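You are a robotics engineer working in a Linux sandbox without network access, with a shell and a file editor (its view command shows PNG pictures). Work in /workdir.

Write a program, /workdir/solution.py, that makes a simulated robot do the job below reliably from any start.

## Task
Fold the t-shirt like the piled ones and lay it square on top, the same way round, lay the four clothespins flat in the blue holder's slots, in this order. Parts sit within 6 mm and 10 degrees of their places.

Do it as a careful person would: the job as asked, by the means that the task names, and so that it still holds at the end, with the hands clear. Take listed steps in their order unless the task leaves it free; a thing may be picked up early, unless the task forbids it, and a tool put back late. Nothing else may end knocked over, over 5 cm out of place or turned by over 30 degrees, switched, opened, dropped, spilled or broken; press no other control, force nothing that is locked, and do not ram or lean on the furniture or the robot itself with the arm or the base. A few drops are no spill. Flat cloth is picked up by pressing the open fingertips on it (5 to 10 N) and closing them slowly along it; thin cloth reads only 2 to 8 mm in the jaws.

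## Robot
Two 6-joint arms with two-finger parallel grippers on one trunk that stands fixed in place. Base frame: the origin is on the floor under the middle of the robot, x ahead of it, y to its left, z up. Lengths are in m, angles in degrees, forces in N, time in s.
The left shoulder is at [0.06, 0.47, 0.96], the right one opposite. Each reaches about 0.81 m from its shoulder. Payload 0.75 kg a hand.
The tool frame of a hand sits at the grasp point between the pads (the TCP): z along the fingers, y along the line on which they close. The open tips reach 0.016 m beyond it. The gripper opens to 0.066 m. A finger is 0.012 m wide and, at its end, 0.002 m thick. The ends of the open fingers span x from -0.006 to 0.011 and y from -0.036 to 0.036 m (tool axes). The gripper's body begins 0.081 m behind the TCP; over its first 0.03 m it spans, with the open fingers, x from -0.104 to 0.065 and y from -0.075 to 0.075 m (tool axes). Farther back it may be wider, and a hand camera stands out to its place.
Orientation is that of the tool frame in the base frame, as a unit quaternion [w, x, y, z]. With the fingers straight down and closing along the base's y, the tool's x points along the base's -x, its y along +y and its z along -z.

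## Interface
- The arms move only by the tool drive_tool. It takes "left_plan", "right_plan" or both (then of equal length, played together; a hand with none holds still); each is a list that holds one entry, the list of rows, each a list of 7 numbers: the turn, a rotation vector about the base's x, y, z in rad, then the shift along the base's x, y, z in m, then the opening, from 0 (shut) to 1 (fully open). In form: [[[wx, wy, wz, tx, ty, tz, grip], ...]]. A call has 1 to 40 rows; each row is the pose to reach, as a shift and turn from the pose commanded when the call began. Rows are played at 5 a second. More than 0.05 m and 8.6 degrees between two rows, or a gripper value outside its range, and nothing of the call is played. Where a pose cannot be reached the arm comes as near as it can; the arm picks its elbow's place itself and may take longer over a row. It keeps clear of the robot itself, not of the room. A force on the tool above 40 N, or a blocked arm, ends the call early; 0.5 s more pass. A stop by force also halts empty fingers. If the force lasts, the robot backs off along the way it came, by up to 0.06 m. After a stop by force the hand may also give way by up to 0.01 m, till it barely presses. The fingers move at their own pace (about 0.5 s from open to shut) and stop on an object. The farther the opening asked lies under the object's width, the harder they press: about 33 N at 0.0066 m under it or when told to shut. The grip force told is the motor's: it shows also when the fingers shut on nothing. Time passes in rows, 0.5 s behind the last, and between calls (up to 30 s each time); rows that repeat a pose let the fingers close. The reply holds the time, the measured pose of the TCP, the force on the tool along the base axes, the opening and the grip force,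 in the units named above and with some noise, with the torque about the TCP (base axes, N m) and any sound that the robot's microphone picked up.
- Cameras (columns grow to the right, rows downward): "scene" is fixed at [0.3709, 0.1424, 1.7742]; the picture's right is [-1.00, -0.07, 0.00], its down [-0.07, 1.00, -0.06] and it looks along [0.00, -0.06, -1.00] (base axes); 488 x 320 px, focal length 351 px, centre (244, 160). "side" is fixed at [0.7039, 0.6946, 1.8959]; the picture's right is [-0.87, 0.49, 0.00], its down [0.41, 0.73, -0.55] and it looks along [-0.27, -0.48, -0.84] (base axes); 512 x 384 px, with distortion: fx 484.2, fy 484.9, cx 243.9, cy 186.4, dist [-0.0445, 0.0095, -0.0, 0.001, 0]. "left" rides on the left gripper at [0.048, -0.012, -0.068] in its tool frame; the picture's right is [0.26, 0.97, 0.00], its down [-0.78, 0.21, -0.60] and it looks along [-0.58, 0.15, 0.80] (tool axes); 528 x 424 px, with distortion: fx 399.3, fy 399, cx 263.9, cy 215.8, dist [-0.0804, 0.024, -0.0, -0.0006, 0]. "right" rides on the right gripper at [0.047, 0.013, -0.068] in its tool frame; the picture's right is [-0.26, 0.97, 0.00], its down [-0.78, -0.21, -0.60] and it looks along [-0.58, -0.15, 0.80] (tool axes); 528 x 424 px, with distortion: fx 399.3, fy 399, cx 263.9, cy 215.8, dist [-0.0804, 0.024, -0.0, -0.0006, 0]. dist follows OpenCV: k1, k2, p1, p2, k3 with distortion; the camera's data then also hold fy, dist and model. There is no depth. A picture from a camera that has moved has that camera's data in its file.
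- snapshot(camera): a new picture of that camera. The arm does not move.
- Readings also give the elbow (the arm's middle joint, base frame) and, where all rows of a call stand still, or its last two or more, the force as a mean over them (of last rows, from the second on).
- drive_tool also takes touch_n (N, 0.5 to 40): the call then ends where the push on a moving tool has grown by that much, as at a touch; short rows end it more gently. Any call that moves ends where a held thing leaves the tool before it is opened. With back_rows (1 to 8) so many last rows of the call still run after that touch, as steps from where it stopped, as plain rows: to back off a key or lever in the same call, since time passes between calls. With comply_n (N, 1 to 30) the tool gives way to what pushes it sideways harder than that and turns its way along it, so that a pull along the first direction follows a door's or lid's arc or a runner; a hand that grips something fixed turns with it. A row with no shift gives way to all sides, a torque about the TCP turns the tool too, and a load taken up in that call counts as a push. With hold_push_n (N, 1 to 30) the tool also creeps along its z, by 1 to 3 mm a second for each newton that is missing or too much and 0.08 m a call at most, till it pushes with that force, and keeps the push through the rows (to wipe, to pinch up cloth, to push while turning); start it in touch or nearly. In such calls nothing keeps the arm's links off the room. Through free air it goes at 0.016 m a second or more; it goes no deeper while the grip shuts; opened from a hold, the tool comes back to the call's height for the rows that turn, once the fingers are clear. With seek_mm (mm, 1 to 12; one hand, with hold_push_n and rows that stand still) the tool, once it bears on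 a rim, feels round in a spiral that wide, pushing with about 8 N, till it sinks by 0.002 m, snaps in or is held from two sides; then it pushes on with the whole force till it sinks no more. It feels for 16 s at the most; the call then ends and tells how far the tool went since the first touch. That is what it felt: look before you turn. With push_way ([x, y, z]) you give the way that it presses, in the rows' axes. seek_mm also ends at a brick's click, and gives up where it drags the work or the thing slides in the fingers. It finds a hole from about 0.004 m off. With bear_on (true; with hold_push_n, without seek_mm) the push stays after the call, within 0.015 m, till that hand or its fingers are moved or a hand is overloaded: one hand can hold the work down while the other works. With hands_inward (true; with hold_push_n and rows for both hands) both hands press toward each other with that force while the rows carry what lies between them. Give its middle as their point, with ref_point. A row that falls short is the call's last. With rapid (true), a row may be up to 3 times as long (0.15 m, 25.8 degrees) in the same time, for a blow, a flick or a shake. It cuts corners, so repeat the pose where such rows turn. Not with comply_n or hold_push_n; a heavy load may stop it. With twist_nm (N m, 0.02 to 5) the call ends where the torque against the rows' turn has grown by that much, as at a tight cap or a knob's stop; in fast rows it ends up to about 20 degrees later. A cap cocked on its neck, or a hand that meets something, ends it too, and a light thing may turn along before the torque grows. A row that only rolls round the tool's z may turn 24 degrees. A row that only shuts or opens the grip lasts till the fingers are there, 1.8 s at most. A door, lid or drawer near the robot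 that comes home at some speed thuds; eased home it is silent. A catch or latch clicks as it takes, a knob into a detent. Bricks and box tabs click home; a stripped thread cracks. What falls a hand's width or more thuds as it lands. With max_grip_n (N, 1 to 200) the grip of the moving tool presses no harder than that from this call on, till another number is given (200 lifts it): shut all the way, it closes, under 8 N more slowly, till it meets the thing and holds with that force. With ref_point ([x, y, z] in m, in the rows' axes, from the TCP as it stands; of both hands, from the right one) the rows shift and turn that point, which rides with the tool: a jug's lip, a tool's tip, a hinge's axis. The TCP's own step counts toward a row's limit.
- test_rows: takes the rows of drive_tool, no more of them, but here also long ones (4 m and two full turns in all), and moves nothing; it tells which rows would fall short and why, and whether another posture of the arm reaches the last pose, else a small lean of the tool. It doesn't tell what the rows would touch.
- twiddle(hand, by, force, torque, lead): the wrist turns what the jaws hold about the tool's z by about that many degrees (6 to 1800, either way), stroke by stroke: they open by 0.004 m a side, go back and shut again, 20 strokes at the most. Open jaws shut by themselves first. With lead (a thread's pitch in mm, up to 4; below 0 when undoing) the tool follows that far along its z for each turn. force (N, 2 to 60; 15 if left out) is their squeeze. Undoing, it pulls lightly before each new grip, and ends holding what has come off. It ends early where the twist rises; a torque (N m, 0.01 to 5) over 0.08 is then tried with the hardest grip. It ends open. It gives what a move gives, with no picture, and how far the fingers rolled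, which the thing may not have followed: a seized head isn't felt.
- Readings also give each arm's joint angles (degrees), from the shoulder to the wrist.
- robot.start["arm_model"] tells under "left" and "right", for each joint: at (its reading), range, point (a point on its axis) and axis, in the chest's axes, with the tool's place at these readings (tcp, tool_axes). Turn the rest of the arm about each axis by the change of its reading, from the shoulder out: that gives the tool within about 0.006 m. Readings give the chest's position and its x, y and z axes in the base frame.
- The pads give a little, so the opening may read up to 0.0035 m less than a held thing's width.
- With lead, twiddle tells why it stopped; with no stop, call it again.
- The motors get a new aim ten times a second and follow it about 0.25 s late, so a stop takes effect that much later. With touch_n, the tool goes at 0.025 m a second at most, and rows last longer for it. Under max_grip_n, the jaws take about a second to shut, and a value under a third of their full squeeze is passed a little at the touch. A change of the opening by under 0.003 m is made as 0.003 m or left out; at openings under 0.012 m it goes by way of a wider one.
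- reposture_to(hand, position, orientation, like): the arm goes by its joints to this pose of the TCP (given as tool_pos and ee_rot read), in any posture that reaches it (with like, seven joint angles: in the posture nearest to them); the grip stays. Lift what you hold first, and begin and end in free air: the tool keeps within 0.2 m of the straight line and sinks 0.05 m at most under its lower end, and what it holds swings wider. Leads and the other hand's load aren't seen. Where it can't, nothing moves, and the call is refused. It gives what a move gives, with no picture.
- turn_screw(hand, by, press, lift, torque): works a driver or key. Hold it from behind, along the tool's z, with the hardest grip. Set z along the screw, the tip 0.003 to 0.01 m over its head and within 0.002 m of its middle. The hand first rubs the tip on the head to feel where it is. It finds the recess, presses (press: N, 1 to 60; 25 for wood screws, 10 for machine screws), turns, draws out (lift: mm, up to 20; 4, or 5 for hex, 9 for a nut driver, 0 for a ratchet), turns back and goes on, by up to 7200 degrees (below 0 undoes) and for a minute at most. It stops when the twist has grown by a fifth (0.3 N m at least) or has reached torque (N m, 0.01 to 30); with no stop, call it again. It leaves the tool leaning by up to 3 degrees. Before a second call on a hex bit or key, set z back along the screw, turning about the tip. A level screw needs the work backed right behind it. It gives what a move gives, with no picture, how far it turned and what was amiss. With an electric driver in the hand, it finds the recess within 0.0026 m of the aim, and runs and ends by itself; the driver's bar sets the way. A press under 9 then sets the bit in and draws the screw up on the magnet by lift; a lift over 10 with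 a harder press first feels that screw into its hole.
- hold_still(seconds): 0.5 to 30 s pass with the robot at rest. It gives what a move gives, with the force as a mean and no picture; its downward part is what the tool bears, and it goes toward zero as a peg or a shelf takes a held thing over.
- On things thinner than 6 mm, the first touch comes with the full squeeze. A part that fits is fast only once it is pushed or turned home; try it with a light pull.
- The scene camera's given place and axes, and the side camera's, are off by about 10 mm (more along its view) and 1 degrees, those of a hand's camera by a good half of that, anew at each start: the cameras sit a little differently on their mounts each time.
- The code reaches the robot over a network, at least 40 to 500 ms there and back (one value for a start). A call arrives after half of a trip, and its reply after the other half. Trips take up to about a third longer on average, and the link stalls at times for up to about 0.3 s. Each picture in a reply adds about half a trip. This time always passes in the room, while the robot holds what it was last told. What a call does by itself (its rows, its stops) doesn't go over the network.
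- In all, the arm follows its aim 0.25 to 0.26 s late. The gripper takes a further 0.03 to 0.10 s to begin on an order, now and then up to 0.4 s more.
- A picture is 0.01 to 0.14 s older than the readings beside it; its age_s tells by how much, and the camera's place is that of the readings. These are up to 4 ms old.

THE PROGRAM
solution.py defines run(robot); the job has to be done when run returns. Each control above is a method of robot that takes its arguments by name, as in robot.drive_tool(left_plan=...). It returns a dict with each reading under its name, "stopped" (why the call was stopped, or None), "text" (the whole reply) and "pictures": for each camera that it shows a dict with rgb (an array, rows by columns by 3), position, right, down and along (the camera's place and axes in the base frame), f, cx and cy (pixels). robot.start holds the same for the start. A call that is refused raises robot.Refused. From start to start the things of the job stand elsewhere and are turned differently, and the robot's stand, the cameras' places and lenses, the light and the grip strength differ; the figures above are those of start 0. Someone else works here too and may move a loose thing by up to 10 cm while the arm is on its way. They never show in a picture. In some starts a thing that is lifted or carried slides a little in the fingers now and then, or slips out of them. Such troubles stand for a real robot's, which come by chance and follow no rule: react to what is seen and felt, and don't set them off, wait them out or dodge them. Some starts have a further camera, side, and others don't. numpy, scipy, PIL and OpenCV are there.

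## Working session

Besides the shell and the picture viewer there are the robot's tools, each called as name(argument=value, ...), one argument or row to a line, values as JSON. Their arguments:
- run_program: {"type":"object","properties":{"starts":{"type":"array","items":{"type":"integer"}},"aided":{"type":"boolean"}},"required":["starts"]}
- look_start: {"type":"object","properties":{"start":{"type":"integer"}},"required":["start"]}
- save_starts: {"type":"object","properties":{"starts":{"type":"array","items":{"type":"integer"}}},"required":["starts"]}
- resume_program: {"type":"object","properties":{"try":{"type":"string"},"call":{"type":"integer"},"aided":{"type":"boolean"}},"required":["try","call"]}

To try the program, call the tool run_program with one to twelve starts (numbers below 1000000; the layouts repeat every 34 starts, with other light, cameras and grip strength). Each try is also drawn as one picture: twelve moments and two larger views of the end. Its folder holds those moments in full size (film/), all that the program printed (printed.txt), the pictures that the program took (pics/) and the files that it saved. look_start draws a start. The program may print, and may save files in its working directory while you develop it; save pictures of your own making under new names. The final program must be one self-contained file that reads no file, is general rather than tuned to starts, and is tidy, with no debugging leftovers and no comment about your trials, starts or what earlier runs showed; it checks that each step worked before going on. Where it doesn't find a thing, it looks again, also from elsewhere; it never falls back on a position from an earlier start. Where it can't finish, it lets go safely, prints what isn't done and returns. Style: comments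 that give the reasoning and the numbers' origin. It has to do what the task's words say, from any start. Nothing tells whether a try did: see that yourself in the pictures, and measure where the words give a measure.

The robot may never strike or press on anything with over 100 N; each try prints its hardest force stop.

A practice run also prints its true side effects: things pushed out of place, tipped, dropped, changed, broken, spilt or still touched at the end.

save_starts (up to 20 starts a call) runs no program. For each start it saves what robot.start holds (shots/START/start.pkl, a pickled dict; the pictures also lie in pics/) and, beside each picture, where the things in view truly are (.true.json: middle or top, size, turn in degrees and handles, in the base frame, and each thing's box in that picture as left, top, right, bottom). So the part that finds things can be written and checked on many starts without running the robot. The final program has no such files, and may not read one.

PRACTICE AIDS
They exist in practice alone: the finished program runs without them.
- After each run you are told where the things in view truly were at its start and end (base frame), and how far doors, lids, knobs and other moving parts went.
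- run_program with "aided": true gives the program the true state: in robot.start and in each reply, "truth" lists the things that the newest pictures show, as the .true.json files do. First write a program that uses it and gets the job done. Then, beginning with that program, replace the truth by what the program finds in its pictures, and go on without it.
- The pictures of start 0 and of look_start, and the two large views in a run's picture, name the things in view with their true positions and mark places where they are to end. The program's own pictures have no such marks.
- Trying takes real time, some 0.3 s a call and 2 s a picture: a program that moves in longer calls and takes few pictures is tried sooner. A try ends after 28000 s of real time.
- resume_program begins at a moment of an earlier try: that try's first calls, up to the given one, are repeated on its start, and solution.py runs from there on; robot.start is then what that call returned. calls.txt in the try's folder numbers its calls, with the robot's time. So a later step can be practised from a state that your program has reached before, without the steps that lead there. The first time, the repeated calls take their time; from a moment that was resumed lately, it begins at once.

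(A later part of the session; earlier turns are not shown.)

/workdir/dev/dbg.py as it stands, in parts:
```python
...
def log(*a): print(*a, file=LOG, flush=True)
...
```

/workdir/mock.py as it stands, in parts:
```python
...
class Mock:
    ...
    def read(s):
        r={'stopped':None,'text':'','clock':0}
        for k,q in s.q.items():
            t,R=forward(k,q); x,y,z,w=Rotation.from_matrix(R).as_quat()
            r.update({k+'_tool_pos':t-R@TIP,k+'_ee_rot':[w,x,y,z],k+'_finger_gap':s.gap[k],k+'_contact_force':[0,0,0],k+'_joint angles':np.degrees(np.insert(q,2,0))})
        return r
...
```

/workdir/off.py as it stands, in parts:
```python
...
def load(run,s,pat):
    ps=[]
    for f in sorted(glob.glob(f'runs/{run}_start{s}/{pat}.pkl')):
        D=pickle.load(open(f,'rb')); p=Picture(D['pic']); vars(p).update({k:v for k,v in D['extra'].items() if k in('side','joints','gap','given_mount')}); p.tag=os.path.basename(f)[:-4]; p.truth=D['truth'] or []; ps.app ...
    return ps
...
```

run_program(
  starts=[2001,2003,2006,2004,2009,41,45,58,60,83,87,90],
  aided=true,
)

```text
start 2001: the program ran to its end; ended at 774 s after 413 calls; force stops 0; side effects: none; picture: runs/045_start2001/film.png
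truly, at the start (base frame, m): orange t-shirt middle [0.574, 0.32, 0.742], its own corners (two of the hem, then the upper outer ends) [[0.344, 0.152, 0.742], [0.341, 0.484, 0.742], [0.687, 0.573, 0.743], [0.691, 0.069, 0.743]], the middle of its top edge [0.777, 0.322, 0.742], 100% lying open; blue holder middle [0.415, -0.193, 0.746], turned -22.0 degrees; clothespin middle [0.364, 0.005, 0.748], turned 97.0 degrees; clothespin middle [0.317, -0.06, 0.748], turned 80.0 degrees; clothespin middle [0.446, 0.036, 0.748], turned 101.0 degrees; clothespin middle [0.489, -0.046, 0.748], turned -86.0 degrees
truly, at the end (base frame, m): orange t-shirt middle [0.631, -0.138, 0.795], its own corners (two of the hem, then the upper outer ends) [[0.697, -0.039, 0.796], [0.747, -0.155, 0.795], [0.626, -0.106, 0.792], [0.582, -0.177, 0.794]], the middle of its top edge [0.706, -0.095, 0.787], 27% lying open; blue holder middle [0.415, -0.193, 0.746], turned -22.0 degrees; clothespin middle [0.369, -0.06, 0.748], turned 90.0 degrees; clothespin middle [0.317, -0.06, 0.748], turned 80.0 degrees; clothespin middle [0.411, -0.045, 0.748], turned 89.0 degrees; clothespin middle [0.455, -0.078, 0.748], turned -91.0 degrees; mustard pot middle [0.397, 0.679, 0.757], turned 90.0 degrees

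start 2003: the program ran to its end; ended at 671 s after 428 calls; force stops 0; side effects: none; picture: runs/045_start2003/film.png
truly, at the start (base frame, m): orange t-shirt middle [0.56, 0.321, 0.742], its own corners (two of the hem, then the upper outer ends) [[0.325, 0.16, 0.742], [0.332, 0.493, 0.742], [0.681, 0.571, 0.743], [0.668, 0.067, 0.742]], the middle of its top edge [0.763, 0.316, 0.742], 100% lying open; blue holder middle [0.41, -0.192, 0.746], turned 145.0 degrees; clothespin middle [0.383, 0.062, 0.748], turned 75.0 degrees; clothespin middle [0.444, 0.014, 0.748], turned -80.0 degrees; clothespin middle [0.575, 0.03, 0.748], turned 146.0 degrees; clothespin middle [0.504, -0.035, 0.748], turned -100.0 degrees; folded orange t-shirt middle [0.69, -0.151, 0.771], turned -89.0 degrees; folded orange t-shirt middle [0.7, -0.147, 0.75], turned -91.0 degrees
truly, at the end (base frame, m): orange t-shirt middle [0.678, -0.142, 0.793], its own corners (two of the hem, then the upper outer ends) [[0.782, -0.123, 0.79], [0.772, -0.199, 0.794], [0.674, -0.088, 0.797], [0.679, -0.166, 0.787]], the middle of its top edge [0.774, -0.138, 0.788], 27% lying open; blue holder middle [0.41, -0.192, 0.746], turned 145.0 degrees; clothespin middle [0.34, -0.022, 0.748], turned 0.0 degrees; clothespin middle [0.422, -0.05, 0.748], turned -92.0 degrees; clothespin middle [0.372, 0.013, 0.748], turned -179.0 degrees; clothespin middle [0.349, -0.074, 0.748], turned 178.0 degrees

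start 2006: the program ran to its end; ended at 665 s after 399 calls; force stops 0; side effects: none; picture: runs/045_start2006/film.png
truly, at the start (base frame, m): orange t-shirt middle [0.581, 0.391, 0.742], its own corners (two of the hem, then the upper outer ends) [[0.353, 0.22, 0.742], [0.346, 0.553, 0.742], [0.691, 0.646, 0.743], [0.701, 0.141, 0.743]], the middle of its top edge [0.784, 0.395, 0.742], 100% lying open; blue holder middle [0.405, -0.156, 0.746], turned -85.0 degrees; clothespin middle [0.363, -0.016, 0.748], turned 87.0 degrees; clothespin middle [0.309, -0.093, 0.748], turned 89.0 degrees; clothespin middle [0.469, -0.035, 0.748], turned 138.0 degrees; clothespin middle [0.467, 0.111, 0.748], turned -178.0 degrees; folded orange t-shirt middle [0.677, -0.062, 0.771], turned -59.0 degrees; folded orange t-shirt middle [0.682, -0.057, 0.75], turned -61.0 degrees
truly, at the end (base frame, m): orange t-shirt middle [0.671, -0.052, 0.793], its own corners (two of the hem, then the upper outer ends) [[0.73, 0.053, 0.802], [0.787, -0.068, 0.795], [0.642, -0.006, 0.796], [0.682, -0.087, 0.796]], the middle of its top edge [0.753, -0.002, 0.787], 28% lying open; blue holder middle [0.405, -0.156, 0.746], turned -85.0 degrees; clothespin middle [0.363, -0.016, 0.748], turned 87.0 degrees; clothespin middle [0.309, -0.093, 0.748], turned 89.0 degrees; clothespin middle [0.478, -0.012, 0.748], turned 179.0 degrees; clothespin middle [0.404, -0.026, 0.748], turned 90.0 degrees; mustard pot middle [0.397, 0.729, 0.757], turned 90.0 degrees; pepper pot middle [0.357, 0.784, 0.768], turned 90.0 degrees; salt pot middle [0.432, 0.784, 0.768], turned 90.0 degrees

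start 2004: the program ran to its end; ended at 766 s after 413 calls; force stops 0; side effects: none; picture: runs/045_start2004/film.png
truly, at the start (base frame, m): orange t-shirt middle [0.577, 0.295, 0.742], its own corners (two of the hem, then the upper outer ends) [[0.356, 0.115, 0.742], [0.336, 0.447, 0.742], [0.676, 0.554, 0.743], [0.707, 0.051, 0.743]], the middle of its top edge [0.779, 0.308, 0.742], 100% lying open; blue holder middle [0.425, -0.233, 0.746], turned 179.0 degrees; clothespin middle [0.319, -0.102, 0.748], turned 111.0 degrees; clothespin middle [0.479, 0.048, 0.748], turned 144.0 degrees; clothespin middle [0.397, -0.041, 0.748], turned 114.0 degrees; clothespin middle [0.571, -0.025, 0.748], turned 105.0 degrees
truly, at the end (base frame, m): orange t-shirt middle [0.68, -0.2, 0.793], its own corners (two of the hem, then the upper outer ends) [[0.801, -0.182, 0.795], [0.752, -0.283, 0.798], [0.679, -0.153, 0.792], [0.664, -0.239, 0.799]], the middle of its top edge [0.769, -0.225, 0.788], 28% lying open; blue holder middle [0.425, -0.233, 0.746], turned 179.0 degrees; clothespin middle [0.319, -0.102, 0.748], turned 111.0 degrees; clothespin middle [0.312, 0.007, 0.748], turned -179.0 degrees; clothespin middle [0.398, -0.041, 0.748], turned 88.0 degrees; clothespin middle [0.358, -0.062, 0.748], turned 90.0 degrees; mustard pot middle [0.397, 0.629, 0.757], turned 90.0 degrees; pepper pot middle [0.357, 0.684, 0.768], turned 90.0 degrees; salt pot middle [0.432, 0.684, 0.768], turned 90.0 degrees; egg spoon middle [0.395, 0.735, 0.748], turned -88.0 degrees; egg spoon middle [0.395, 0.784, 0.748], turned -92.0 degrees

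start 2009: the program ran to its end; ended at 619 s after 363 calls; force stops 0; side effects: none; picture: runs/045_start2009/film.png
truly, at the start (base frame, m): orange t-shirt middle [0.529, 0.22, 0.742], its own corners (two of the hem, then the upper outer ends) [[0.301, 0.049, 0.742], [0.294, 0.382, 0.742], [0.639, 0.475, 0.743], [0.649, -0.03, 0.743]], the middle of its top edge [0.732, 0.224, 0.742], 100% lying open; blue holder middle [0.383, -0.277, 0.746], turned -179.0 degrees; clothespin middle [0.299, -0.151, 0.748], turned 86.0 degrees; clothespin middle [0.26, -0.214, 0.748], turned 98.0 degrees; clothespin middle [0.332, -0.046, 0.748], turned -66.0 degrees; clothespin middle [0.418, -0.129, 0.748], turned 59.0 degrees; folded orange t-shirt middle [0.617, -0.207, 0.771], turned -73.0 degrees; folded orange t-shirt middle [0.627, -0.196, 0.75], turned -76.0 degrees
truly, at the end (base frame, m): orange t-shirt middle [0.596, -0.213, 0.793], its own corners (two of the hem, then the upper outer ends) [[0.693, -0.171, 0.794], [0.7, -0.26, 0.795], [0.582, -0.156, 0.795], [0.607, -0.263, 0.793]], the middle of its top edge [0.69, -0.191, 0.79], 27% lying open; blue holder middle [0.383, -0.277, 0.746], turned -179.0 degrees; clothespin middle [0.299, -0.151, 0.748], turned 86.0 degrees; clothespin middle [0.26, -0.214, 0.748], turned 98.0 degrees; clothespin middle [0.332, -0.046, 0.748], turned -66.0 degrees; clothespin middle [0.372, -0.147, 0.748], turned 90.0 degrees; mustard pot middle [0.347, 0.579, 0.757], turned 90.0 degrees; pepper pot middle [0.307, 0.634, 0.768], turned 90.0 degrees; salt pot middle [0.382, 0.634, 0.768], turned 90.0 degrees; egg spoon middle [0.344, 0.686, 0.748], turned -88.0 degrees; egg spoon middle [0.344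, 0.734, 0.748], turned -92.0 degrees

start 41: the program ran to its end; ended at 615 s after 359 calls; force stops 1, the hardest at 40 N; side effects: none; picture: runs/045_start41/film.png
truly, at the start (base frame, m): orange t-shirt middle [0.591, 0.225, 0.742], its own corners (two of the hem, then the upper outer ends) [[0.344, 0.081, 0.742], [0.377, 0.413, 0.742], [0.73, 0.465, 0.743], [0.681, -0.038, 0.743]], the middle of its top edge [0.793, 0.205, 0.742], 100% lying open; blue holder middle [0.397, -0.291, 0.746], turned -90.0 degrees; clothespin middle [0.339, -0.139, 0.748], turned -91.0 degrees; clothespin middle [0.411, -0.025, 0.748], turned -121.0 degrees; clothespin middle [0.502, -0.282, 0.748], turned -96.0 degrees; clothespin middle [0.492, -0.131, 0.748], turned -128.0 degrees; folded orange t-shirt middle [0.733, -0.201, 0.771], turned -84.0 degrees
truly, at the end (base frame, m): orange t-shirt middle [0.715, -0.203, 0.793], its own corners (two of the hem, then the upper outer ends) [[0.83, -0.141, 0.797], [0.825, -0.206, 0.796], [0.698, -0.161, 0.805], [0.683, -0.237, 0.787]], the middle of its top edge [0.805, -0.18, 0.79], 28% lying open; blue holder middle [0.397, -0.291, 0.746], turned -90.0 degrees; clothespin middle [0.339, -0.139, 0.748], turned -91.0 degrees; clothespin middle [0.411, -0.025, 0.748], turned -121.0 degrees; clothespin middle [0.502, -0.282, 0.748], turned -96.0 degrees; clothespin middle [0.387, -0.162, 0.748], turned -91.0 degrees

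start 45: the program ran to its end; ended at 624 s after 382 calls; force stops 0; side effects: none; picture: runs/045_start45/film.png
truly, at the start (base frame, m): orange t-shirt middle [0.577, 0.305, 0.742], its own corners (two of the hem, then the upper outer ends) [[0.345, 0.139, 0.742], [0.346, 0.472, 0.742], [0.692, 0.557, 0.743], [0.691, 0.053, 0.743]], the middle of its top edge [0.78, 0.305, 0.742], 100% lying open; blue holder middle [0.427, -0.281, 0.746], turned -177.0 degrees; clothespin middle [0.351, -0.06, 0.748], turned -63.0 degrees; clothespin middle [0.374, -0.164, 0.748], turned -98.0 degrees; clothespin middle [0.502, -0.017, 0.748], turned 35.0 degrees; clothespin middle [0.446, -0.098, 0.748], turned -7.0 degrees
truly, at the end (base frame, m): orange t-shirt middle [0.662, -0.178, 0.795], its own corners (two of the hem, then the upper outer ends) [[0.781, -0.16, 0.805], [0.741, -0.25, 0.792], [0.676, -0.126, 0.798], [0.642, -0.223, 0.807]], the middle of its top edge [0.757, -0.195, 0.788], 25% lying open; blue holder middle [0.427, -0.281, 0.746], turned -177.0 degrees; clothespin middle [0.351, -0.06, 0.748], turned -63.0 degrees; clothespin middle [0.374, -0.164, 0.748], turned -98.0 degrees; clothespin middle [0.354, 0.004, 0.748], turned 0.0 degrees; clothespin middle [0.561, -0.312, 0.748], turned 0.0 degrees; mustard pot middle [0.397, 0.629, 0.757], turned 90.0 degrees

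start 58: the program ran to its end; ended at 729 s after 382 calls; force stops 0; side effects: none; picture: runs/045_start58/film.png
truly, at the start (base frame, m): orange t-shirt middle [0.503, 0.28, 0.742], its own corners (two of the hem, then the upper outer ends) [[0.286, 0.094, 0.742], [0.258, 0.426, 0.742], [0.596, 0.541, 0.743], [0.639, 0.038, 0.743]], the middle of its top edge [0.705, 0.297, 0.742], 100% lying open; blue holder middle [0.308, -0.233, 0.746], turned 22.0 degrees; clothespin middle [0.234, -0.026, 0.748], turned 75.0 degrees; clothespin middle [0.293, -0.071, 0.748], turned -89.0 degrees; clothespin middle [0.37, -0.014, 0.748], turned 102.0 degrees; clothespin middle [0.503, -0.037, 0.748], turned 16.0 degrees; folded orange t-shirt middle [0.527, -0.201, 0.771], turned -86.0 degrees; folded orange t-shirt middle [0.54, -0.195, 0.75], turned -88.0 degrees
truly, at the end (base frame, m): orange t-shirt middle [0.509, -0.206, 0.794], its own corners (two of the hem, then the upper outer ends) [[0.616, -0.158, 0.794], [0.612, -0.253, 0.797], [0.498, -0.148, 0.802], [0.506, -0.247, 0.797]], the middle of its top edge [0.601, -0.196, 0.787], 27% lying open; blue holder middle [0.308, -0.233, 0.746], turned 22.0 degrees; clothespin middle [0.234, -0.026, 0.748], turned 75.0 degrees; clothespin middle [0.293, -0.071, 0.748], turned -89.0 degrees; clothespin middle [0.277, -0.149, 0.748], turned 1.0 degrees; clothespin middle [0.42, -0.007, 0.748], turned -1.0 degrees; mustard pot middle [0.297, 0.629, 0.757], turned 90.0 degrees; salt pot middle [0.332, 0.684, 0.768], turned 90.0 degrees; pepper pot middle [0.257, 0.684, 0.768], turned 90.0 degrees; egg spoon middle [0.295, 0.735, 0.748], turned -88.0 degrees; egg spoon middle [0.295, 0.784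, 0.748], turned -92.0 degrees; folded orange t-shirt middle [0.535, -0.2, 0.771], turned -86.0 degrees

start 60: the program ran to its end; ended at 681 s after 422 calls; force stops 0; side effects: none; picture: runs/045_start60/film.png
truly, at the start (base frame, m): orange t-shirt middle [0.522, 0.363, 0.742], its own corners (two of the hem, then the upper outer ends) [[0.286, 0.203, 0.742], [0.296, 0.536, 0.742], [0.644, 0.612, 0.743], [0.629, 0.107, 0.743]], the middle of its top edge [0.725, 0.357, 0.742], 100% lying open; blue holder middle [0.332, -0.146, 0.746], turned -61.0 degrees; clothespin middle [0.282, 0.009, 0.748], turned 88.0 degrees; clothespin middle [0.331, 0.058, 0.748], turned -101.0 degrees; clothespin middle [0.4, 0.04, 0.748], turned 82.0 degrees; clothespin middle [0.454, -0.026, 0.748], turned -94.0 degrees; folded orange t-shirt middle [0.632, -0.071, 0.771], turned -64.0 degrees; folded orange t-shirt middle [0.639, -0.065, 0.75], turned -67.0 degrees
truly, at the end (base frame, m): orange t-shirt middle [0.632, -0.062, 0.794], its own corners (two of the hem, then the upper outer ends) [[0.709, -0.013, 0.797], [0.725, -0.08, 0.793], [0.62, -0.013, 0.8], [0.655, -0.104, 0.791]], the middle of its top edge [0.715, -0.01, 0.802], 27% lying open; blue holder middle [0.332, -0.146, 0.746], turned -61.0 degrees; clothespin middle [0.267, -0.048, 0.748], turned 89.0 degrees; clothespin middle [0.353, -0.029, 0.748], turned 179.0 degrees; clothespin middle [0.435, -0.187, 0.748], turned 90.0 degrees; clothespin middle [0.454, -0.026, 0.748], turned -94.0 degrees; mustard pot middle [0.347, 0.729, 0.757], turned 90.0 degrees; pepper pot middle [0.307, 0.784, 0.768], turned 90.0 degrees; salt pot middle [0.382, 0.784, 0.768], turned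 90.0 degrees; egg spoon middle [0.345, 0.835, 0.748], turned -88.0 degrees

start 83: the program ran to its end; ended at 693 s after 404 calls; force stops 0; side effects: none; picture: runs/045_start83/film.png
truly, at the start (base frame, m): orange t-shirt middle [0.549, 0.295, 0.742], its own corners (two of the hem, then the upper outer ends) [[0.315, 0.132, 0.742], [0.32, 0.465, 0.742], [0.667, 0.546, 0.743], [0.66, 0.041, 0.743]], the middle of its top edge [0.752, 0.292, 0.742], 100% lying open; blue holder middle [0.437, -0.204, 0.746], turned -100.0 degrees; clothespin middle [0.342, 0.063, 0.748], turned 102.0 degrees; clothespin middle [0.394, -0.045, 0.748], turned 105.0 degrees; clothespin middle [0.437, -0.048, 0.748], turned 88.0 degrees; clothespin middle [0.527, 0.018, 0.748], turned -104.0 degrees; folded orange t-shirt middle [0.699, -0.095, 0.771], turned -96.0 degrees; folded orange t-shirt middle [0.709, -0.098, 0.75], turned -99.0 degrees
truly, at the end (base frame, m): orange t-shirt middle [0.677, -0.085, 0.795], its own corners (two of the hem, then the upper outer ends) [[0.781, -0.068, 0.795], [0.765, -0.141, 0.79], [0.686, -0.032, 0.8], [0.675, -0.131, 0.794]], the middle of its top edge [0.777, -0.095, 0.79], 25% lying open; blue holder middle [0.437, -0.204, 0.746], turned -100.0 degrees; clothespin middle [0.552, -0.233, 0.748], turned -1.0 degrees; clothespin middle [0.394, -0.045, 0.748], turned 105.0 degrees; clothespin middle [0.339, 0.019, 0.748], turned 0.0 degrees; clothespin middle [0.347, -0.064, 0.748], turned -90.0 degrees; mustard pot middle [0.397, 0.679, 0.757], turned 90.0 degrees; pepper pot middle [0.357, 0.734, 0.768], turned 90.0 degrees; salt pot middle [0.432, 0.734, 0.768], turned 90.0 degrees; egg spoon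 middle [0.395, 0.785, 0.748], turned -88.0 degrees

start 87: the program ran to its end; ended at 808 s after 413 calls; force stops 0; side effects: none; picture: runs/045_start87/film.png
truly, at the start (base frame, m): orange t-shirt middle [0.6, 0.253, 0.742], its own corners (two of the hem, then the upper outer ends) [[0.363, 0.094, 0.742], [0.374, 0.427, 0.742], [0.723, 0.501, 0.743], [0.707, -0.003, 0.743]], the middle of its top edge [0.803, 0.246, 0.742], 100% lying open; blue holder middle [0.422, -0.239, 0.746], turned 174.0 degrees; clothespin middle [0.353, -0.036, 0.748], turned 86.0 degrees; clothespin middle [0.393, -0.117, 0.748], turned -94.0 degrees; clothespin middle [0.451, -0.062, 0.748], turned 96.0 degrees; clothespin middle [0.524, 0.023, 0.748], turned -106.0 degrees; folded orange t-shirt middle [0.689, -0.172, 0.771], turned -67.0 degrees; folded orange t-shirt middle [0.696, -0.164, 0.75], turned -69.0 degrees
truly, at the end (base frame, m): orange t-shirt middle [0.671, -0.187, 0.794], its own corners (two of the hem, then the upper outer ends) [[0.757, -0.091, 0.796], [0.789, -0.184, 0.794], [0.659, -0.151, 0.792], [0.682, -0.23, 0.804]], the middle of its top edge [0.756, -0.158, 0.787], 29% lying open; blue holder middle [0.422, -0.239, 0.746], turned 174.0 degrees; clothespin middle [0.353, -0.036, 0.748], turned 86.0 degrees; clothespin middle [0.393, -0.117, 0.748], turned -94.0 degrees; clothespin middle [0.451, -0.062, 0.748], turned 96.0 degrees; clothespin middle [0.46, 0.01, 0.748], turned 1.0 degrees; mustard pot middle [0.397, 0.629, 0.757], turned 90.0 degrees; pepper pot middle [0.357, 0.684, 0.768], turned 90.0 degrees; salt pot middle [0.432, 0.684, 0.768], turned 90.0 degrees; egg spoon middle [0.395, 0.735, 0.748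], turned -88.0 degrees; egg spoon middle [0.395, 0.784, 0.748], turned -92.0 degrees

start 90: the program ran to its end; ended at 686 s after 432 calls; force stops 0; side effects: none; picture: runs/045_start90/film.png
truly, at the start (base frame, m): orange t-shirt middle [0.628, 0.284, 0.742], its own corners (two of the hem, then the upper outer ends) [[0.398, 0.116, 0.742], [0.395, 0.449, 0.742], [0.741, 0.537, 0.743], [0.745, 0.033, 0.743]], the middle of its top edge [0.831, 0.285, 0.742], 100% lying open; blue holder middle [0.412, -0.26, 0.746], turned -82.0 degrees; clothespin middle [0.439, -0.009, 0.748], turned -18.0 degrees; clothespin middle [0.336, -0.019, 0.748], turned 60.0 degrees; clothespin middle [0.432, -0.123, 0.748], turned 104.0 degrees; clothespin middle [0.486, -0.112, 0.748], turned -107.0 degrees; folded orange t-shirt middle [0.644, -0.201, 0.771], turned -88.0 degrees; folded orange t-shirt middle [0.654, -0.196, 0.75], turned -91.0 degrees
truly, at the end (base frame, m): orange t-shirt middle [0.633, -0.199, 0.793], its own corners (two of the hem, then the upper outer ends) [[0.736, -0.127, 0.793], [0.719, -0.268, 0.798], [0.632, -0.146, 0.795], [0.618, -0.239, 0.79]], the middle of its top edge [0.727, -0.197, 0.788], 27% lying open; blue holder middle [0.412, -0.26, 0.746], turned -82.0 degrees; clothespin middle [0.345, -0.115, 0.748], turned 90.0 degrees; clothespin middle [0.336, -0.019, 0.748], turned 60.0 degrees; clothespin middle [0.418, -0.114, 0.748], turned 91.0 degrees; clothespin middle [0.382, -0.134, 0.748], turned -90.0 degrees; mustard pot middle [0.397, 0.629, 0.757], turned 90.0 degrees; pepper pot middle [0.357, 0.684, 0.768], turned 90.0 degrees; salt pot middle [0.432, 0.684, 0.768], turned 90.0 degrees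; egg spoon middle [0.395, 0.735, 0.748], turned -88.0 degrees
```

```bash
cd /workdir; python3 - <<'E'
import glob,re,numpy as np
np.set_printoptions(precision=1,suppress=True,linewidth=200)
T={}
for d in sorted(glob.glob('runs/045_*')):
    t=open(d+'/log.txt').read(); row={}
    for i,l in enumerate(re.findall(r'TRIAL (.*)',t)):
        w=l.split(); 
        if w[0]=='wiped': k='wiped'; v=w[1:8]
        else: k=w[0]+' '+w[1]; v=w[2:9]
        v=[float(x) for x in v]; row[k]=v+[i]; T.setdefault(k,[]).append(v)
    print('%5s'%d.split('start')[1],'L',re.findall(r' length (\d+)',t),' '.join('%s:%4.0f/%3.0f#%d'%(k.replace(' ',''),(v[0]+v[2])/2,v[0]-v[2],v[-1]) for k,v in sorted(row.items())))
for k,v in sorted(T.items()):
    v=np.array(v); n=(v[:,0]+v[:,2])/2; print(k,len(v),'near %.1f sd %.1f'%(n.mean(),n.std()),'skew %.1f sd %.1f'%((v[:,0]-v[:,2]).mean(),(v[:,0]-v[:,2]).std()),'v %.1f sd %.1f'%(((v[:,1]+v[:,3])/2).mean(),((v[:,1]+v[:,3])/2).std()),'centre',v[:,4:].mean(0),v[:,4:].std(0))
E
python3 ev.py 045 E0 $(ls -d runs/045_* | sed 's/.*start//'); grep -n "40 N\|force" runs/045_start41/log.txt | cut -c1-250; PILE=1 H=0.19 W=0.16 RES=0.001 Z=0.05 C=6 python3 rect.py 045 F0
```

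```text
 2001 L ['220'] V00:-123/-22#3 V014:-118/-16#7 V1-12:-136/-22#6 V10:-121/-20#1 V114:-124/-23#4 V2-12:-130/-22#2 V20:-124/-18#5 V214:-118/-20#0 wiped:-109/-24#8
 2003 L ['223'] V00:-133/ -2#0 V014:-118/-11#4 V1-12:-134/-13#3 V10:-128/-11#6 V114:-126/ -9#1 V2-12:-133/-14#7 V20:-132/ -7#2 V214:-122/-21#5 wiped:-112/-12#8
 2004 L ['217'] V00:-120/-15#7 V014:-114/ -6#3 V1-12:-129/ -4#2 V10:-121/-14#5 V114:-118/ -7#0 V2-12:-126/-13#6 V20:-124/ -9#1 V214:-116/-19#4 wiped:-104/-15#8
 2006 L ['218'] V00:-122/-24#3 V014:-114/-23#7 V1-12:-130/-19#6 V10:-124/-17#1 V114:-120/-31#4 V2-12:-129/-22#2 V20:-124/-24#5 V214:-110/-12#0 wiped:-107/-18#8
 2009 L ['217'] V00:-126/-11#7 V014:-120/-13#3 V1-12:-131/-18#2 V10:-124/-19#5 V114:-120/-21#0 V2-12:-128/-17#6 V20:-122/-20#1 V214:-126/-17#4 wiped:-110/-15#8
   41 L ['216'] V00:-122/-29#5 V014:-114/-29#1 V1-12:-126/-25#0 V10:-120/-24#3 V114:-118/-31#6 V2-12:-128/-23#4 V20:-120/-25#7 V214:-114/-25#2 wiped:-107/-24#8
   45 L ['221'] V00:-123/-34#1 V014:-113/-36#5 V1-12:-130/-31#4 V10:-122/-33#7 V114:-120/-28#2 V2-12:-128/-27#0 V20:-125/-34#3 V214:-118/-37#6 wiped:-110/-19#8
   58 L ['226'] V00:-118/-17#4 V014:-114/ -5#0 V1-12:-124/-15#7 V10:-114/ -8#2 V114:-116/-21#5 V2-12:-122/-11#3 V20:-114/-14#6 V214:-110/ -9#1 wiped:-112/-32#8
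   60 L ['226'] V00:-118/-11#1 V014:-102/ -6#5 V1-12:-129/ -8#4 V10:-124/ -8#7 V114:-113/-14#2 V2-12:-126/-14#0 V20:-123/-10#3 V214:-116/ -9#6 wiped:-106/ -3#8
   83 L ['222'] V00:-126/-11#6 V014:-114/ -3#2 V1-12:-129/ -8#1 V10:-125/-14#4 V114:-121/-14#7 V2-12:-132/ -7#5 V20:-122/-19#0 V214:-120/-13#3 wiped:-102/  2#8
   87 L ['211'] V00:-128/-21#5 V014:-118/-20#1 V1-12:-134/-18#0 V10:-128/-21#3 V114:-122/-28#6 V2-12:-132/-26#4 V20:-122/-31#7 V214:-122/-17#2 wiped:-108/-30#8
   90 L ['222'] V00:-126/ -5#0 V014:-118/-10#4 V1-12:-136/ -3#3 V10:-129/ -4#6 V114:-122/ -8#1 V2-12:-138/ -3#7 V20:-130/ -7#2 V214:-126/ -5#5 wiped:-110/  0#8
V0 0 12 near -123.8 sd 4.3 skew -16.8 sd 9.1 v 1.2 sd 6.6 centre [-58.    3.4  76. ] [4.2 3.1 1.4]
V0 14 12 near -114.5 sd 4.4 skew -14.8 sd 9.9 v 2.8 sd 6.9 centre [-51.7   4.   82.7] [4.7 4.3 1.5]
V1 -12 12 near -130.8 sd 3.5 skew -15.3 sd 8.2 v -0.1 sd 7.4 centre [-65.8   2.7  69.5] [4.1 3.9 1.7]
V1 0 12 near -123.4 sd 4.1 skew -16.1 sd 7.7 v 1.9 sd 7.2 centre [-59.6   3.5  75.8] [2.8 3.9 1.4]
V1 14 12 near -119.9 sd 3.2 skew -19.6 sd 8.6 v -0.2 sd 6.8 centre [-56.2   3.1  82.5] [3.4 3.5 2. ]
V2 -12 12 near -129.2 sd 3.9 skew -16.6 sd 7.3 v -2.0 sd 7.2 centre [-66.1   2.6  69.5] [3.7 3.9 1.7]
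V2 0 12 near -123.6 sd 4.5 skew -18.2 sd 8.7 v -0.0 sd 6.8 centre [-60.9   3.7  75.6] [3.1 3.3 1.6]
V2 14 12 near -117.9 sd 5.0 skew -17.0 sd 8.2 v 0.3 sd 6.1 centre [-56.8   2.9  82.3] [3.5 3.6 1.7]
wiped 12 near -107.9 sd 3.0 skew -15.8 sd 10.6 v 4.4 sd 7.4 centre [-23.9   6.6  54.8] [3.9 3.6 0.7]
  2001 near L(-120  102) R( -94  -85) far L(  94   92) R(  98  -82) neck(  59   37) hem   73 | seen far  104 left  105 right  -91 | top  81 len 211
  2003 near L(-115  107) R(-105  -82) far L(  93   92) R(  95  -77) neck(  73   16) hem   75 | seen far  104 left  110 right  -89 | top  75 len 214
  2004 near L(-112  105) R( -98  -86) far L( 102   89) R(  86  -85) neck(  69   -4) hem   75 | seen far  105 left  112 right  -89 | top  76 len 210
  2006 near L(-112   98) R( -97  -91) far L( 100   86) R(  95  -86) neck(  75    5) hem   77 | seen far  105 left  104 right  -95 | top  78 len 209
  2009 near L(-116  108) R(-103  -81) far L(  97   84) R(  95  -75) neck(  74   14) hem   73 | seen far  105 left  113 right  -84 | top  78 len 214
    41 near L(-120   90) R( -96  -98) far L(  98   98) R( 104  -68) neck(  72   17) hem   93 | seen far  110 left  103 right  -99 | top  81 len 218
    45 near L(-119  105) R(-100  -84) far L(  79   90) R(  69  -90) neck(  66   13) hem   72 | seen far   99 left  108 right  -89 | top  80 len 208
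    58 near L(-126   80) R( -97 -105) far L(  84   91) R(  96  -60) neck(  64    1) hem   77 | seen far  100 left   87 right -108 | top  80 len 211
    60 near L(-105   93) R(-101  -84) far L(  79  102) R( 100  -80) neck(  85   18) hem   71 | seen far  116 left  104 right  -93 | top  78 len 219
    83 near L(-100  114) R(-103  -75) far L(  98   80) R(  72  -91) neck(  84    8) hem   79 | seen far  109 left  116 right  -90 | top  81 len 210
    87 near L(-123   92) R( -93  -95) far L(  95  101) R(  85  -83) neck(  62   -0) hem   89 | seen far  103 left  104 right  -98 | top  78 len 211
    90 near L(-107  114) R(-108  -76) far L( 106   84) R(  89  -80) neck(  73   16) hem   72 | seen far  106 left  119 right  -86 | top  77 len 214
  mean near L(-115  101) R(-100  -87) far L(  94   91) R(  90  -80) neck(  71   12) hem   77 | seen far  105 left  107 right  -92 | top  79
    sd near L(   7   10) R(   4    8) far L(   8    7) R(  10    9) neck(   8   10) hem    7 | seen far    4 left    8 right    6 | top   2
```

View /workdir/pics/a.png

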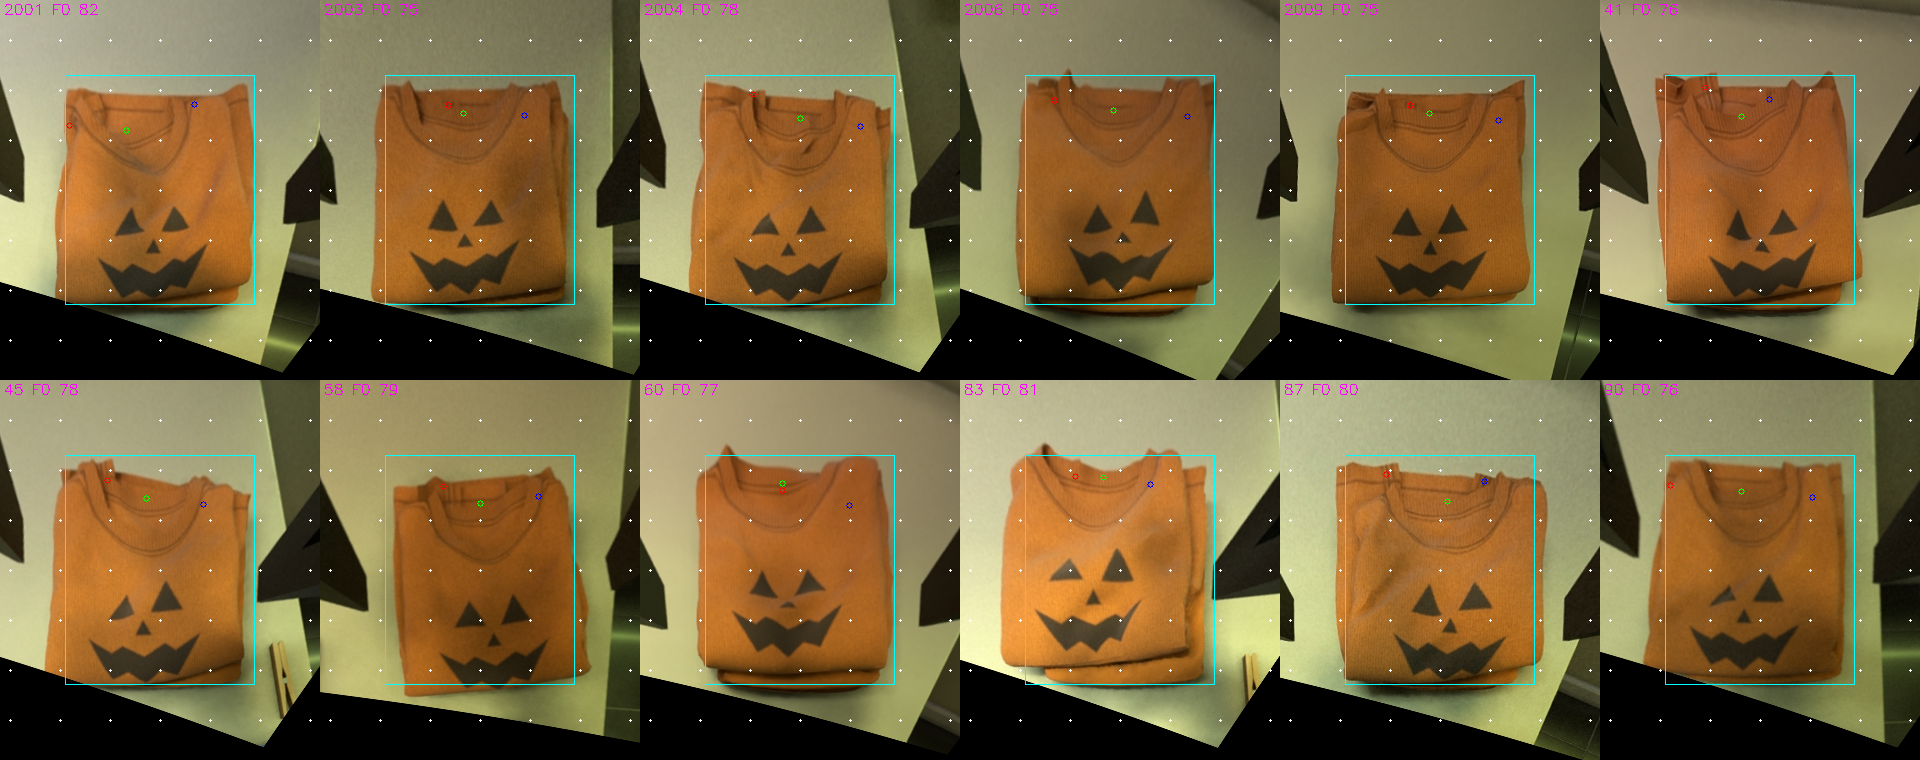

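```bash
cd /workdir; python3 laystat.py 045 2>&1 | tail -18 | cut -c1-150; python3 - <<'E'
import pickle,numpy as np
n,R=pickle.load(open('laystat.pkl','rb')); D=dict(zip(n,R.T))
c=D['cz']-D['tipz']+D['L']-40; print(c.round(),c.mean(),c.std(),np.corrcoef(c,D['near'])[0,1],np.polyfit(c,D['near'],1))
E
grep -n -i "SHORT.*[a-z]\{5\} .*[a-z]\{4\} " runs/045_start41/log.txt | cut -c1-250; grep -h "TRIAL" runs/045_start2001/log.txt runs/045_start83/log.txt; grep -n "pinch" runs/045_start41/log.txt | cut -c1-230;  grep -h "centre" runs/045_*/log.txt | cut -c1-130
```

```text
           near   skew    far      L deeper   tipz   tipu  biteL  biteR   gapL   gapR   belU    yaw     cz    top     cu    low
045 2001   -107    -25    104    220      0    257   -177     68     58      8      8      2     15    179    287   -170    113
045 2003   -110    -10    104    223      0    260   -178     69     60      7      7      2      1    180    287   -173    103
045 2004   -105    -14    105    217      0    259   -178     68     64      9      9     -1     -5    185    291   -173    122
045 2006   -104    -15    105    218      0    260   -178     66     62      7      8      3     32    183    292   -167    125
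045 2009   -110    -13    105    217      0    258   -177     66     59      8      7     -0     18    184    291   -175    112
  045 41   -108    -24    110    216      0    259   -175     67     57      8      8     -1      5    185    291   -167    130
  045 45   -109    -19     99    221      0    260   -177     68     62      8      8      0     -7    186    289   -172    122
  045 58   -111    -30    100    226      0    261   -175     67     59      8      7      0      5    184    289   -169    113
  045 60   -103     -4    116    226      0    260   -179     67     61      8      9      1     25    186    286   -171    142
  045 83   -101      2    109    222      0    260   -178     67     62      8      7      0    -10    183    292   -169    114
  045 87   -108    -30    103    211      0    258   -180     66     63      7      7     -0     24    184    293   -174    109
  045 90   -108      1    106    222      0    260   -177     68     59      8      9      2      3    187    297   -172    116
mean     -107.1  -15.1  105.4  219.9    0.0  259.3 -177.5   67.4   60.4    7.8    8.0    0.6    8.8  183.8  290.4 -171.0  118.4
sd          2.9   10.6    4.4    4.2    0.0    1.0    1.5    0.9    1.9    0.6    0.7    1.2   13.1    2.3    2.9    2.4   10.0
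cor near   1.00   0.54   0.65   0.01    nan  -0.05  -0.40  -0.11   0.47   0.22   0.38   0.04   0.07   0.09   0.09   0.31   0.50
cor skew   0.54   1.00   0.52   0.41    nan   0.18  -0.28   0.16   0.21   0.25   0.30   0.30  -0.26   0.23   0.23  -0.12   0.16
cor  far   0.65   0.52   1.00   0.14    nan  -0.05  -0.22  -0.15  -0.10   0.21   0.41  -0.01   0.22   0.20  -0.09   0.24   0.65
[102. 103. 103. 101. 103. 102. 107. 109. 112. 105.  97. 109.] 104.4958333333334 4.092394283573162 0.07460484923648335 [ 5.31929916e-02 -1.12621694e+02]
TRIAL V2 14 -128 96 -108 -91 -60 5 83 [(-2.7, -2.0, -0.3)]
TRIAL V1 0 -131 100 -111 -87 -60 8 75 [(-2.7, -2.0, -0.3)]
TRIAL V2 -12 -141 97 -119 -89 -69 6 69 [(-2.7, -2.0, -0.3)]
TRIAL V0 0 -134 100 -112 -87 -60 8 75 [(-1.8, -2.3, -0.3)]
TRIAL V1 14 -135 99 -112 -88 -60 8 81 [(-1.8, -2.3, -0.3)]
TRIAL V2 0 -133 100 -115 -86 -63 8 74 [(-1.8, -2.3, -0.3)]
TRIAL V1 -12 -147 97 -125 -90 -70 6 69 [(-1.8, -2.3, -0.3)]
TRIAL V0 14 -126 102 -110 -84 -55 8 81 [(-1.8, -2.3, -0.3)]
TRIAL wiped -121 101 -97 -87 -28 10 55 [(-1.8, -2.3, -0.3)]
TRIAL V2 0 -131 93 -112 -93 -64 5 78 [(-0.2, -3.9, 0.5)]
TRIAL V1 -12 -133 95 -125 -92 -68 4 72 [(-0.2, -3.9, 0.5)]
TRIAL V0 14 -115 101 -112 -87 -53 7 82 [(-0.2, -3.9, 0.5)]
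TRIAL V2 14 -126 98 -113 -90 -59 7 80 [(-0.2, -3.9, 0.5)]
TRIAL V1 0 -132 96 -118 -92 -62 4 75 [(-0.2, -3.9, 0.5)]
TRIAL V2 -12 -135 97 -128 -91 -69 5 69 [(-0.2, -3.9, 0.5)]
TRIAL V0 0 -132 98 -121 -89 -61 6 75 [(-0.2, -3.9, 0.5)]
TRIAL V1 14 -128 99 -114 -90 -56 7 81 [(-0.2, -3.9, 0.5)]
TRIAL wiped -101 110 -103 -80 -21 10 56 [(-0.2, -3.9, 0.5)]
35:pinch True t=133.6 l tip=[2.6 1.6 5.1] z=[-0.01 -0.11 -0.99] q=[  5.  24. 124.  14.  31.  -7.] F=[0.9 0.4 1.6] gap=0.0025 
41:pinch True t=156.8 l tip=[14.2  3.4  3.3] z=[ 0.09 -0.09 -0.99] q=[ 2. 58. 54.  8. 61. 44.] F=[-3.8  0.6  7.4] gap=0.0032 
53:pinch True t=204.9 l tip=[ 1.  -0.5  5.1] z=[ 0.01  0.1  -0.99] q=[ 39.  31. 109.  -4.  42.  43.] F=[-0.1 -0.5  8. ] gap=0.0027 
59:pinch True t=227.1 l tip=[11.1 -6.4  5.1] z=[ 0.26 -0.13 -0.96] q=[ 27.  62.  47.   2.  53. -17.] F=[-1.7  0.   7. ] gap=0.0025 
81:pinch True t=312.4 l tip=[13.8 -1.9  9. ] z=[ 0.18 -0.57 -0.8 ] q=[  22.   26.  135.  104.   27. -155.] F=[-3.2  0.6  9.8] gap=0.0032 
82:pinch True t=312.4 r tip=[13.3  3.6  6.8] z=[ 0.12  0.59 -0.8 ] q=[ 55.  54.  71.  35.  27. -65.] F=[-3.2 -3.6  7.3] gap=0.0037 
111:pinch True t=418.4 l tip=[66.9 -0.7  9.6] z=[ 0.03 -0.62 -0.79] q=[  13.   36.  109.   65.   40. -140.] F=[-4.2  1.6  8.1] gap=0.0077 
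112:pinch True t=418.4 r tip=[57.   9.2 12. ] z=[ 0.42  0.47 -0.78] q=[ 62.  61.  55. -19.  30.   9.] F=[-4.7 -4.9  7.1] gap=0.0083 
  centre (-26.7, 12.3) pile (-29.6, 88.6, 1.1) believed (1.8, 2.3, 0.3) lower [(11.8, 9.3, -2.0)]
  centre (-23.3, 9.9) pile (2.7, -10.0, 0.1) believed (-3.9, 6.3, -2.0) lower [(11.6, 9.5, -3.0)]
  centre (-22.8, 13.4) pile (-113.5, 95.0, -1.0) believed (2.1, 4.0, -0.4) lower [(9.0, 1.8, -3.0)]
  centre (-20.0, 13.0) pile (4.9, -7.3, -2.0) believed (-2.5, 8.9, 0.4) lower [(9.0, 2.0, -2.0)]
  centre (-23.8, 8.0) pile (-159.6, 114.9, 1.9) believed (-1.3, 4.1, -0.3) lower [(11.2, -2.0, -3.0)]
  centre (-20.8, 9.9) pile (6.7, -12.2, -2.1) believed (-4.3, 9.5, -4.1) lower [(11.5, -2.2, -3.0)]
  centre (-19.6, 6.4) pile (-75.5, 10.3, 1.4) believed (2.6, 0.7, -0.7) lower [(6.4, 0.7, -3.0)]
  centre (-16.3, 7.8) pile (14.0, 2.5, 1.4) believed (1.6, 8.2, -3.8) lower [(5.5, 1.3, -3.0)]
  centre (-22.6, 14.7) pile (-15.5, 101.4, 1.6) believed (-0.1, 4.1, -0.6) lower [(11.0, 8.0, -3.0)]
  centre (-19.7, 12.1) pile (-0.7, -14.5, -2.4) believed (-2.1, 11.2, -0.4) lower [(12.8, 10.2, -2.0)]
  centre (-21.6, 5.9) pile (-149.5, 143.9, -0.6) believed (-1.1, 0.8, -0.0) lower [(12.6, 5.9, -2.0)]
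  centre (-18.6, 5.0) pile (1.5, -5.6, 0.4) believed (-2.2, 5.7, 0.2) lower [(12.8, 6.7, -2.0)]
  centre (-29.7, 12.5) pile (-140.2, 94.7, 0.2) believed (0.3, 3.1, 0.0) lower [(11.4, -2.6, -3.0)]
  centre (-24.8, 13.9) pile (8.6, -13.5, -2.8) believed (-3.1, 15.2, -3.1) lower [(10.4, -1.2, -3.0)]
  centre (-28.3, -2.5) pile (-20.2, 65.3, 1.2) believed (0.2, -1.5, -0.6) lower [(12.6, 5.9, -3.0)]
  centre (-26.4, -4.2) pile (8.7, 3.2, 0.2) believed (-8.1, -4.5, 5.9) lower [(12.5, 6.1, -3.0)]
  centre (-12.3, 6.8) pile (-27.3, -1.7, -0.3) believed (1.2, -0.0, 0.3) lower [(8.5, 1.6, -2.0)]
  centre (-10.8, 7.5) pile (14.7, 0.6, 0.7) believed (-0.8, 5.0, 1.8) lower [(7.6, 1.9, -3.0)]
  centre (-19.7, 13.8) pile (-142.3, 18.2, -4.9) believed (0.2, 3.9, -0.5) lower [(11.4, -1.0, -3.0)]
  centre (-7.7, 16.3) pile (-19.2, -12.1, -0.9) believed (2.4, 20.5, -4.3) lower [(10.2, -0.9, -2.0)]
  centre (-26.1, 2.9) pile (-40.7, 114.3, 1.2) believed (-0.2, 1.5, 0.1) lower [(8.8, 2.6, -2.0)]
  centre (-21.0, -0.9) pile (0.1, -8.1, 0.2) believed (-4.2, 9.8, 0.3) lower [(9.6, 4.6, -3.0)]
  centre (-21.3, 14.1) pile (-71.5, 134.0, 0.9) believed (2.0, 3.9, -0.4) lower [(11.2, 4.4, -3.0)]
  centre (-15.5, 13.5) pile (2.2, -13.8, -4.1) believed (1.7, 9.3, -3.0) lower [(10.0, 1.3, -2.0)]
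```

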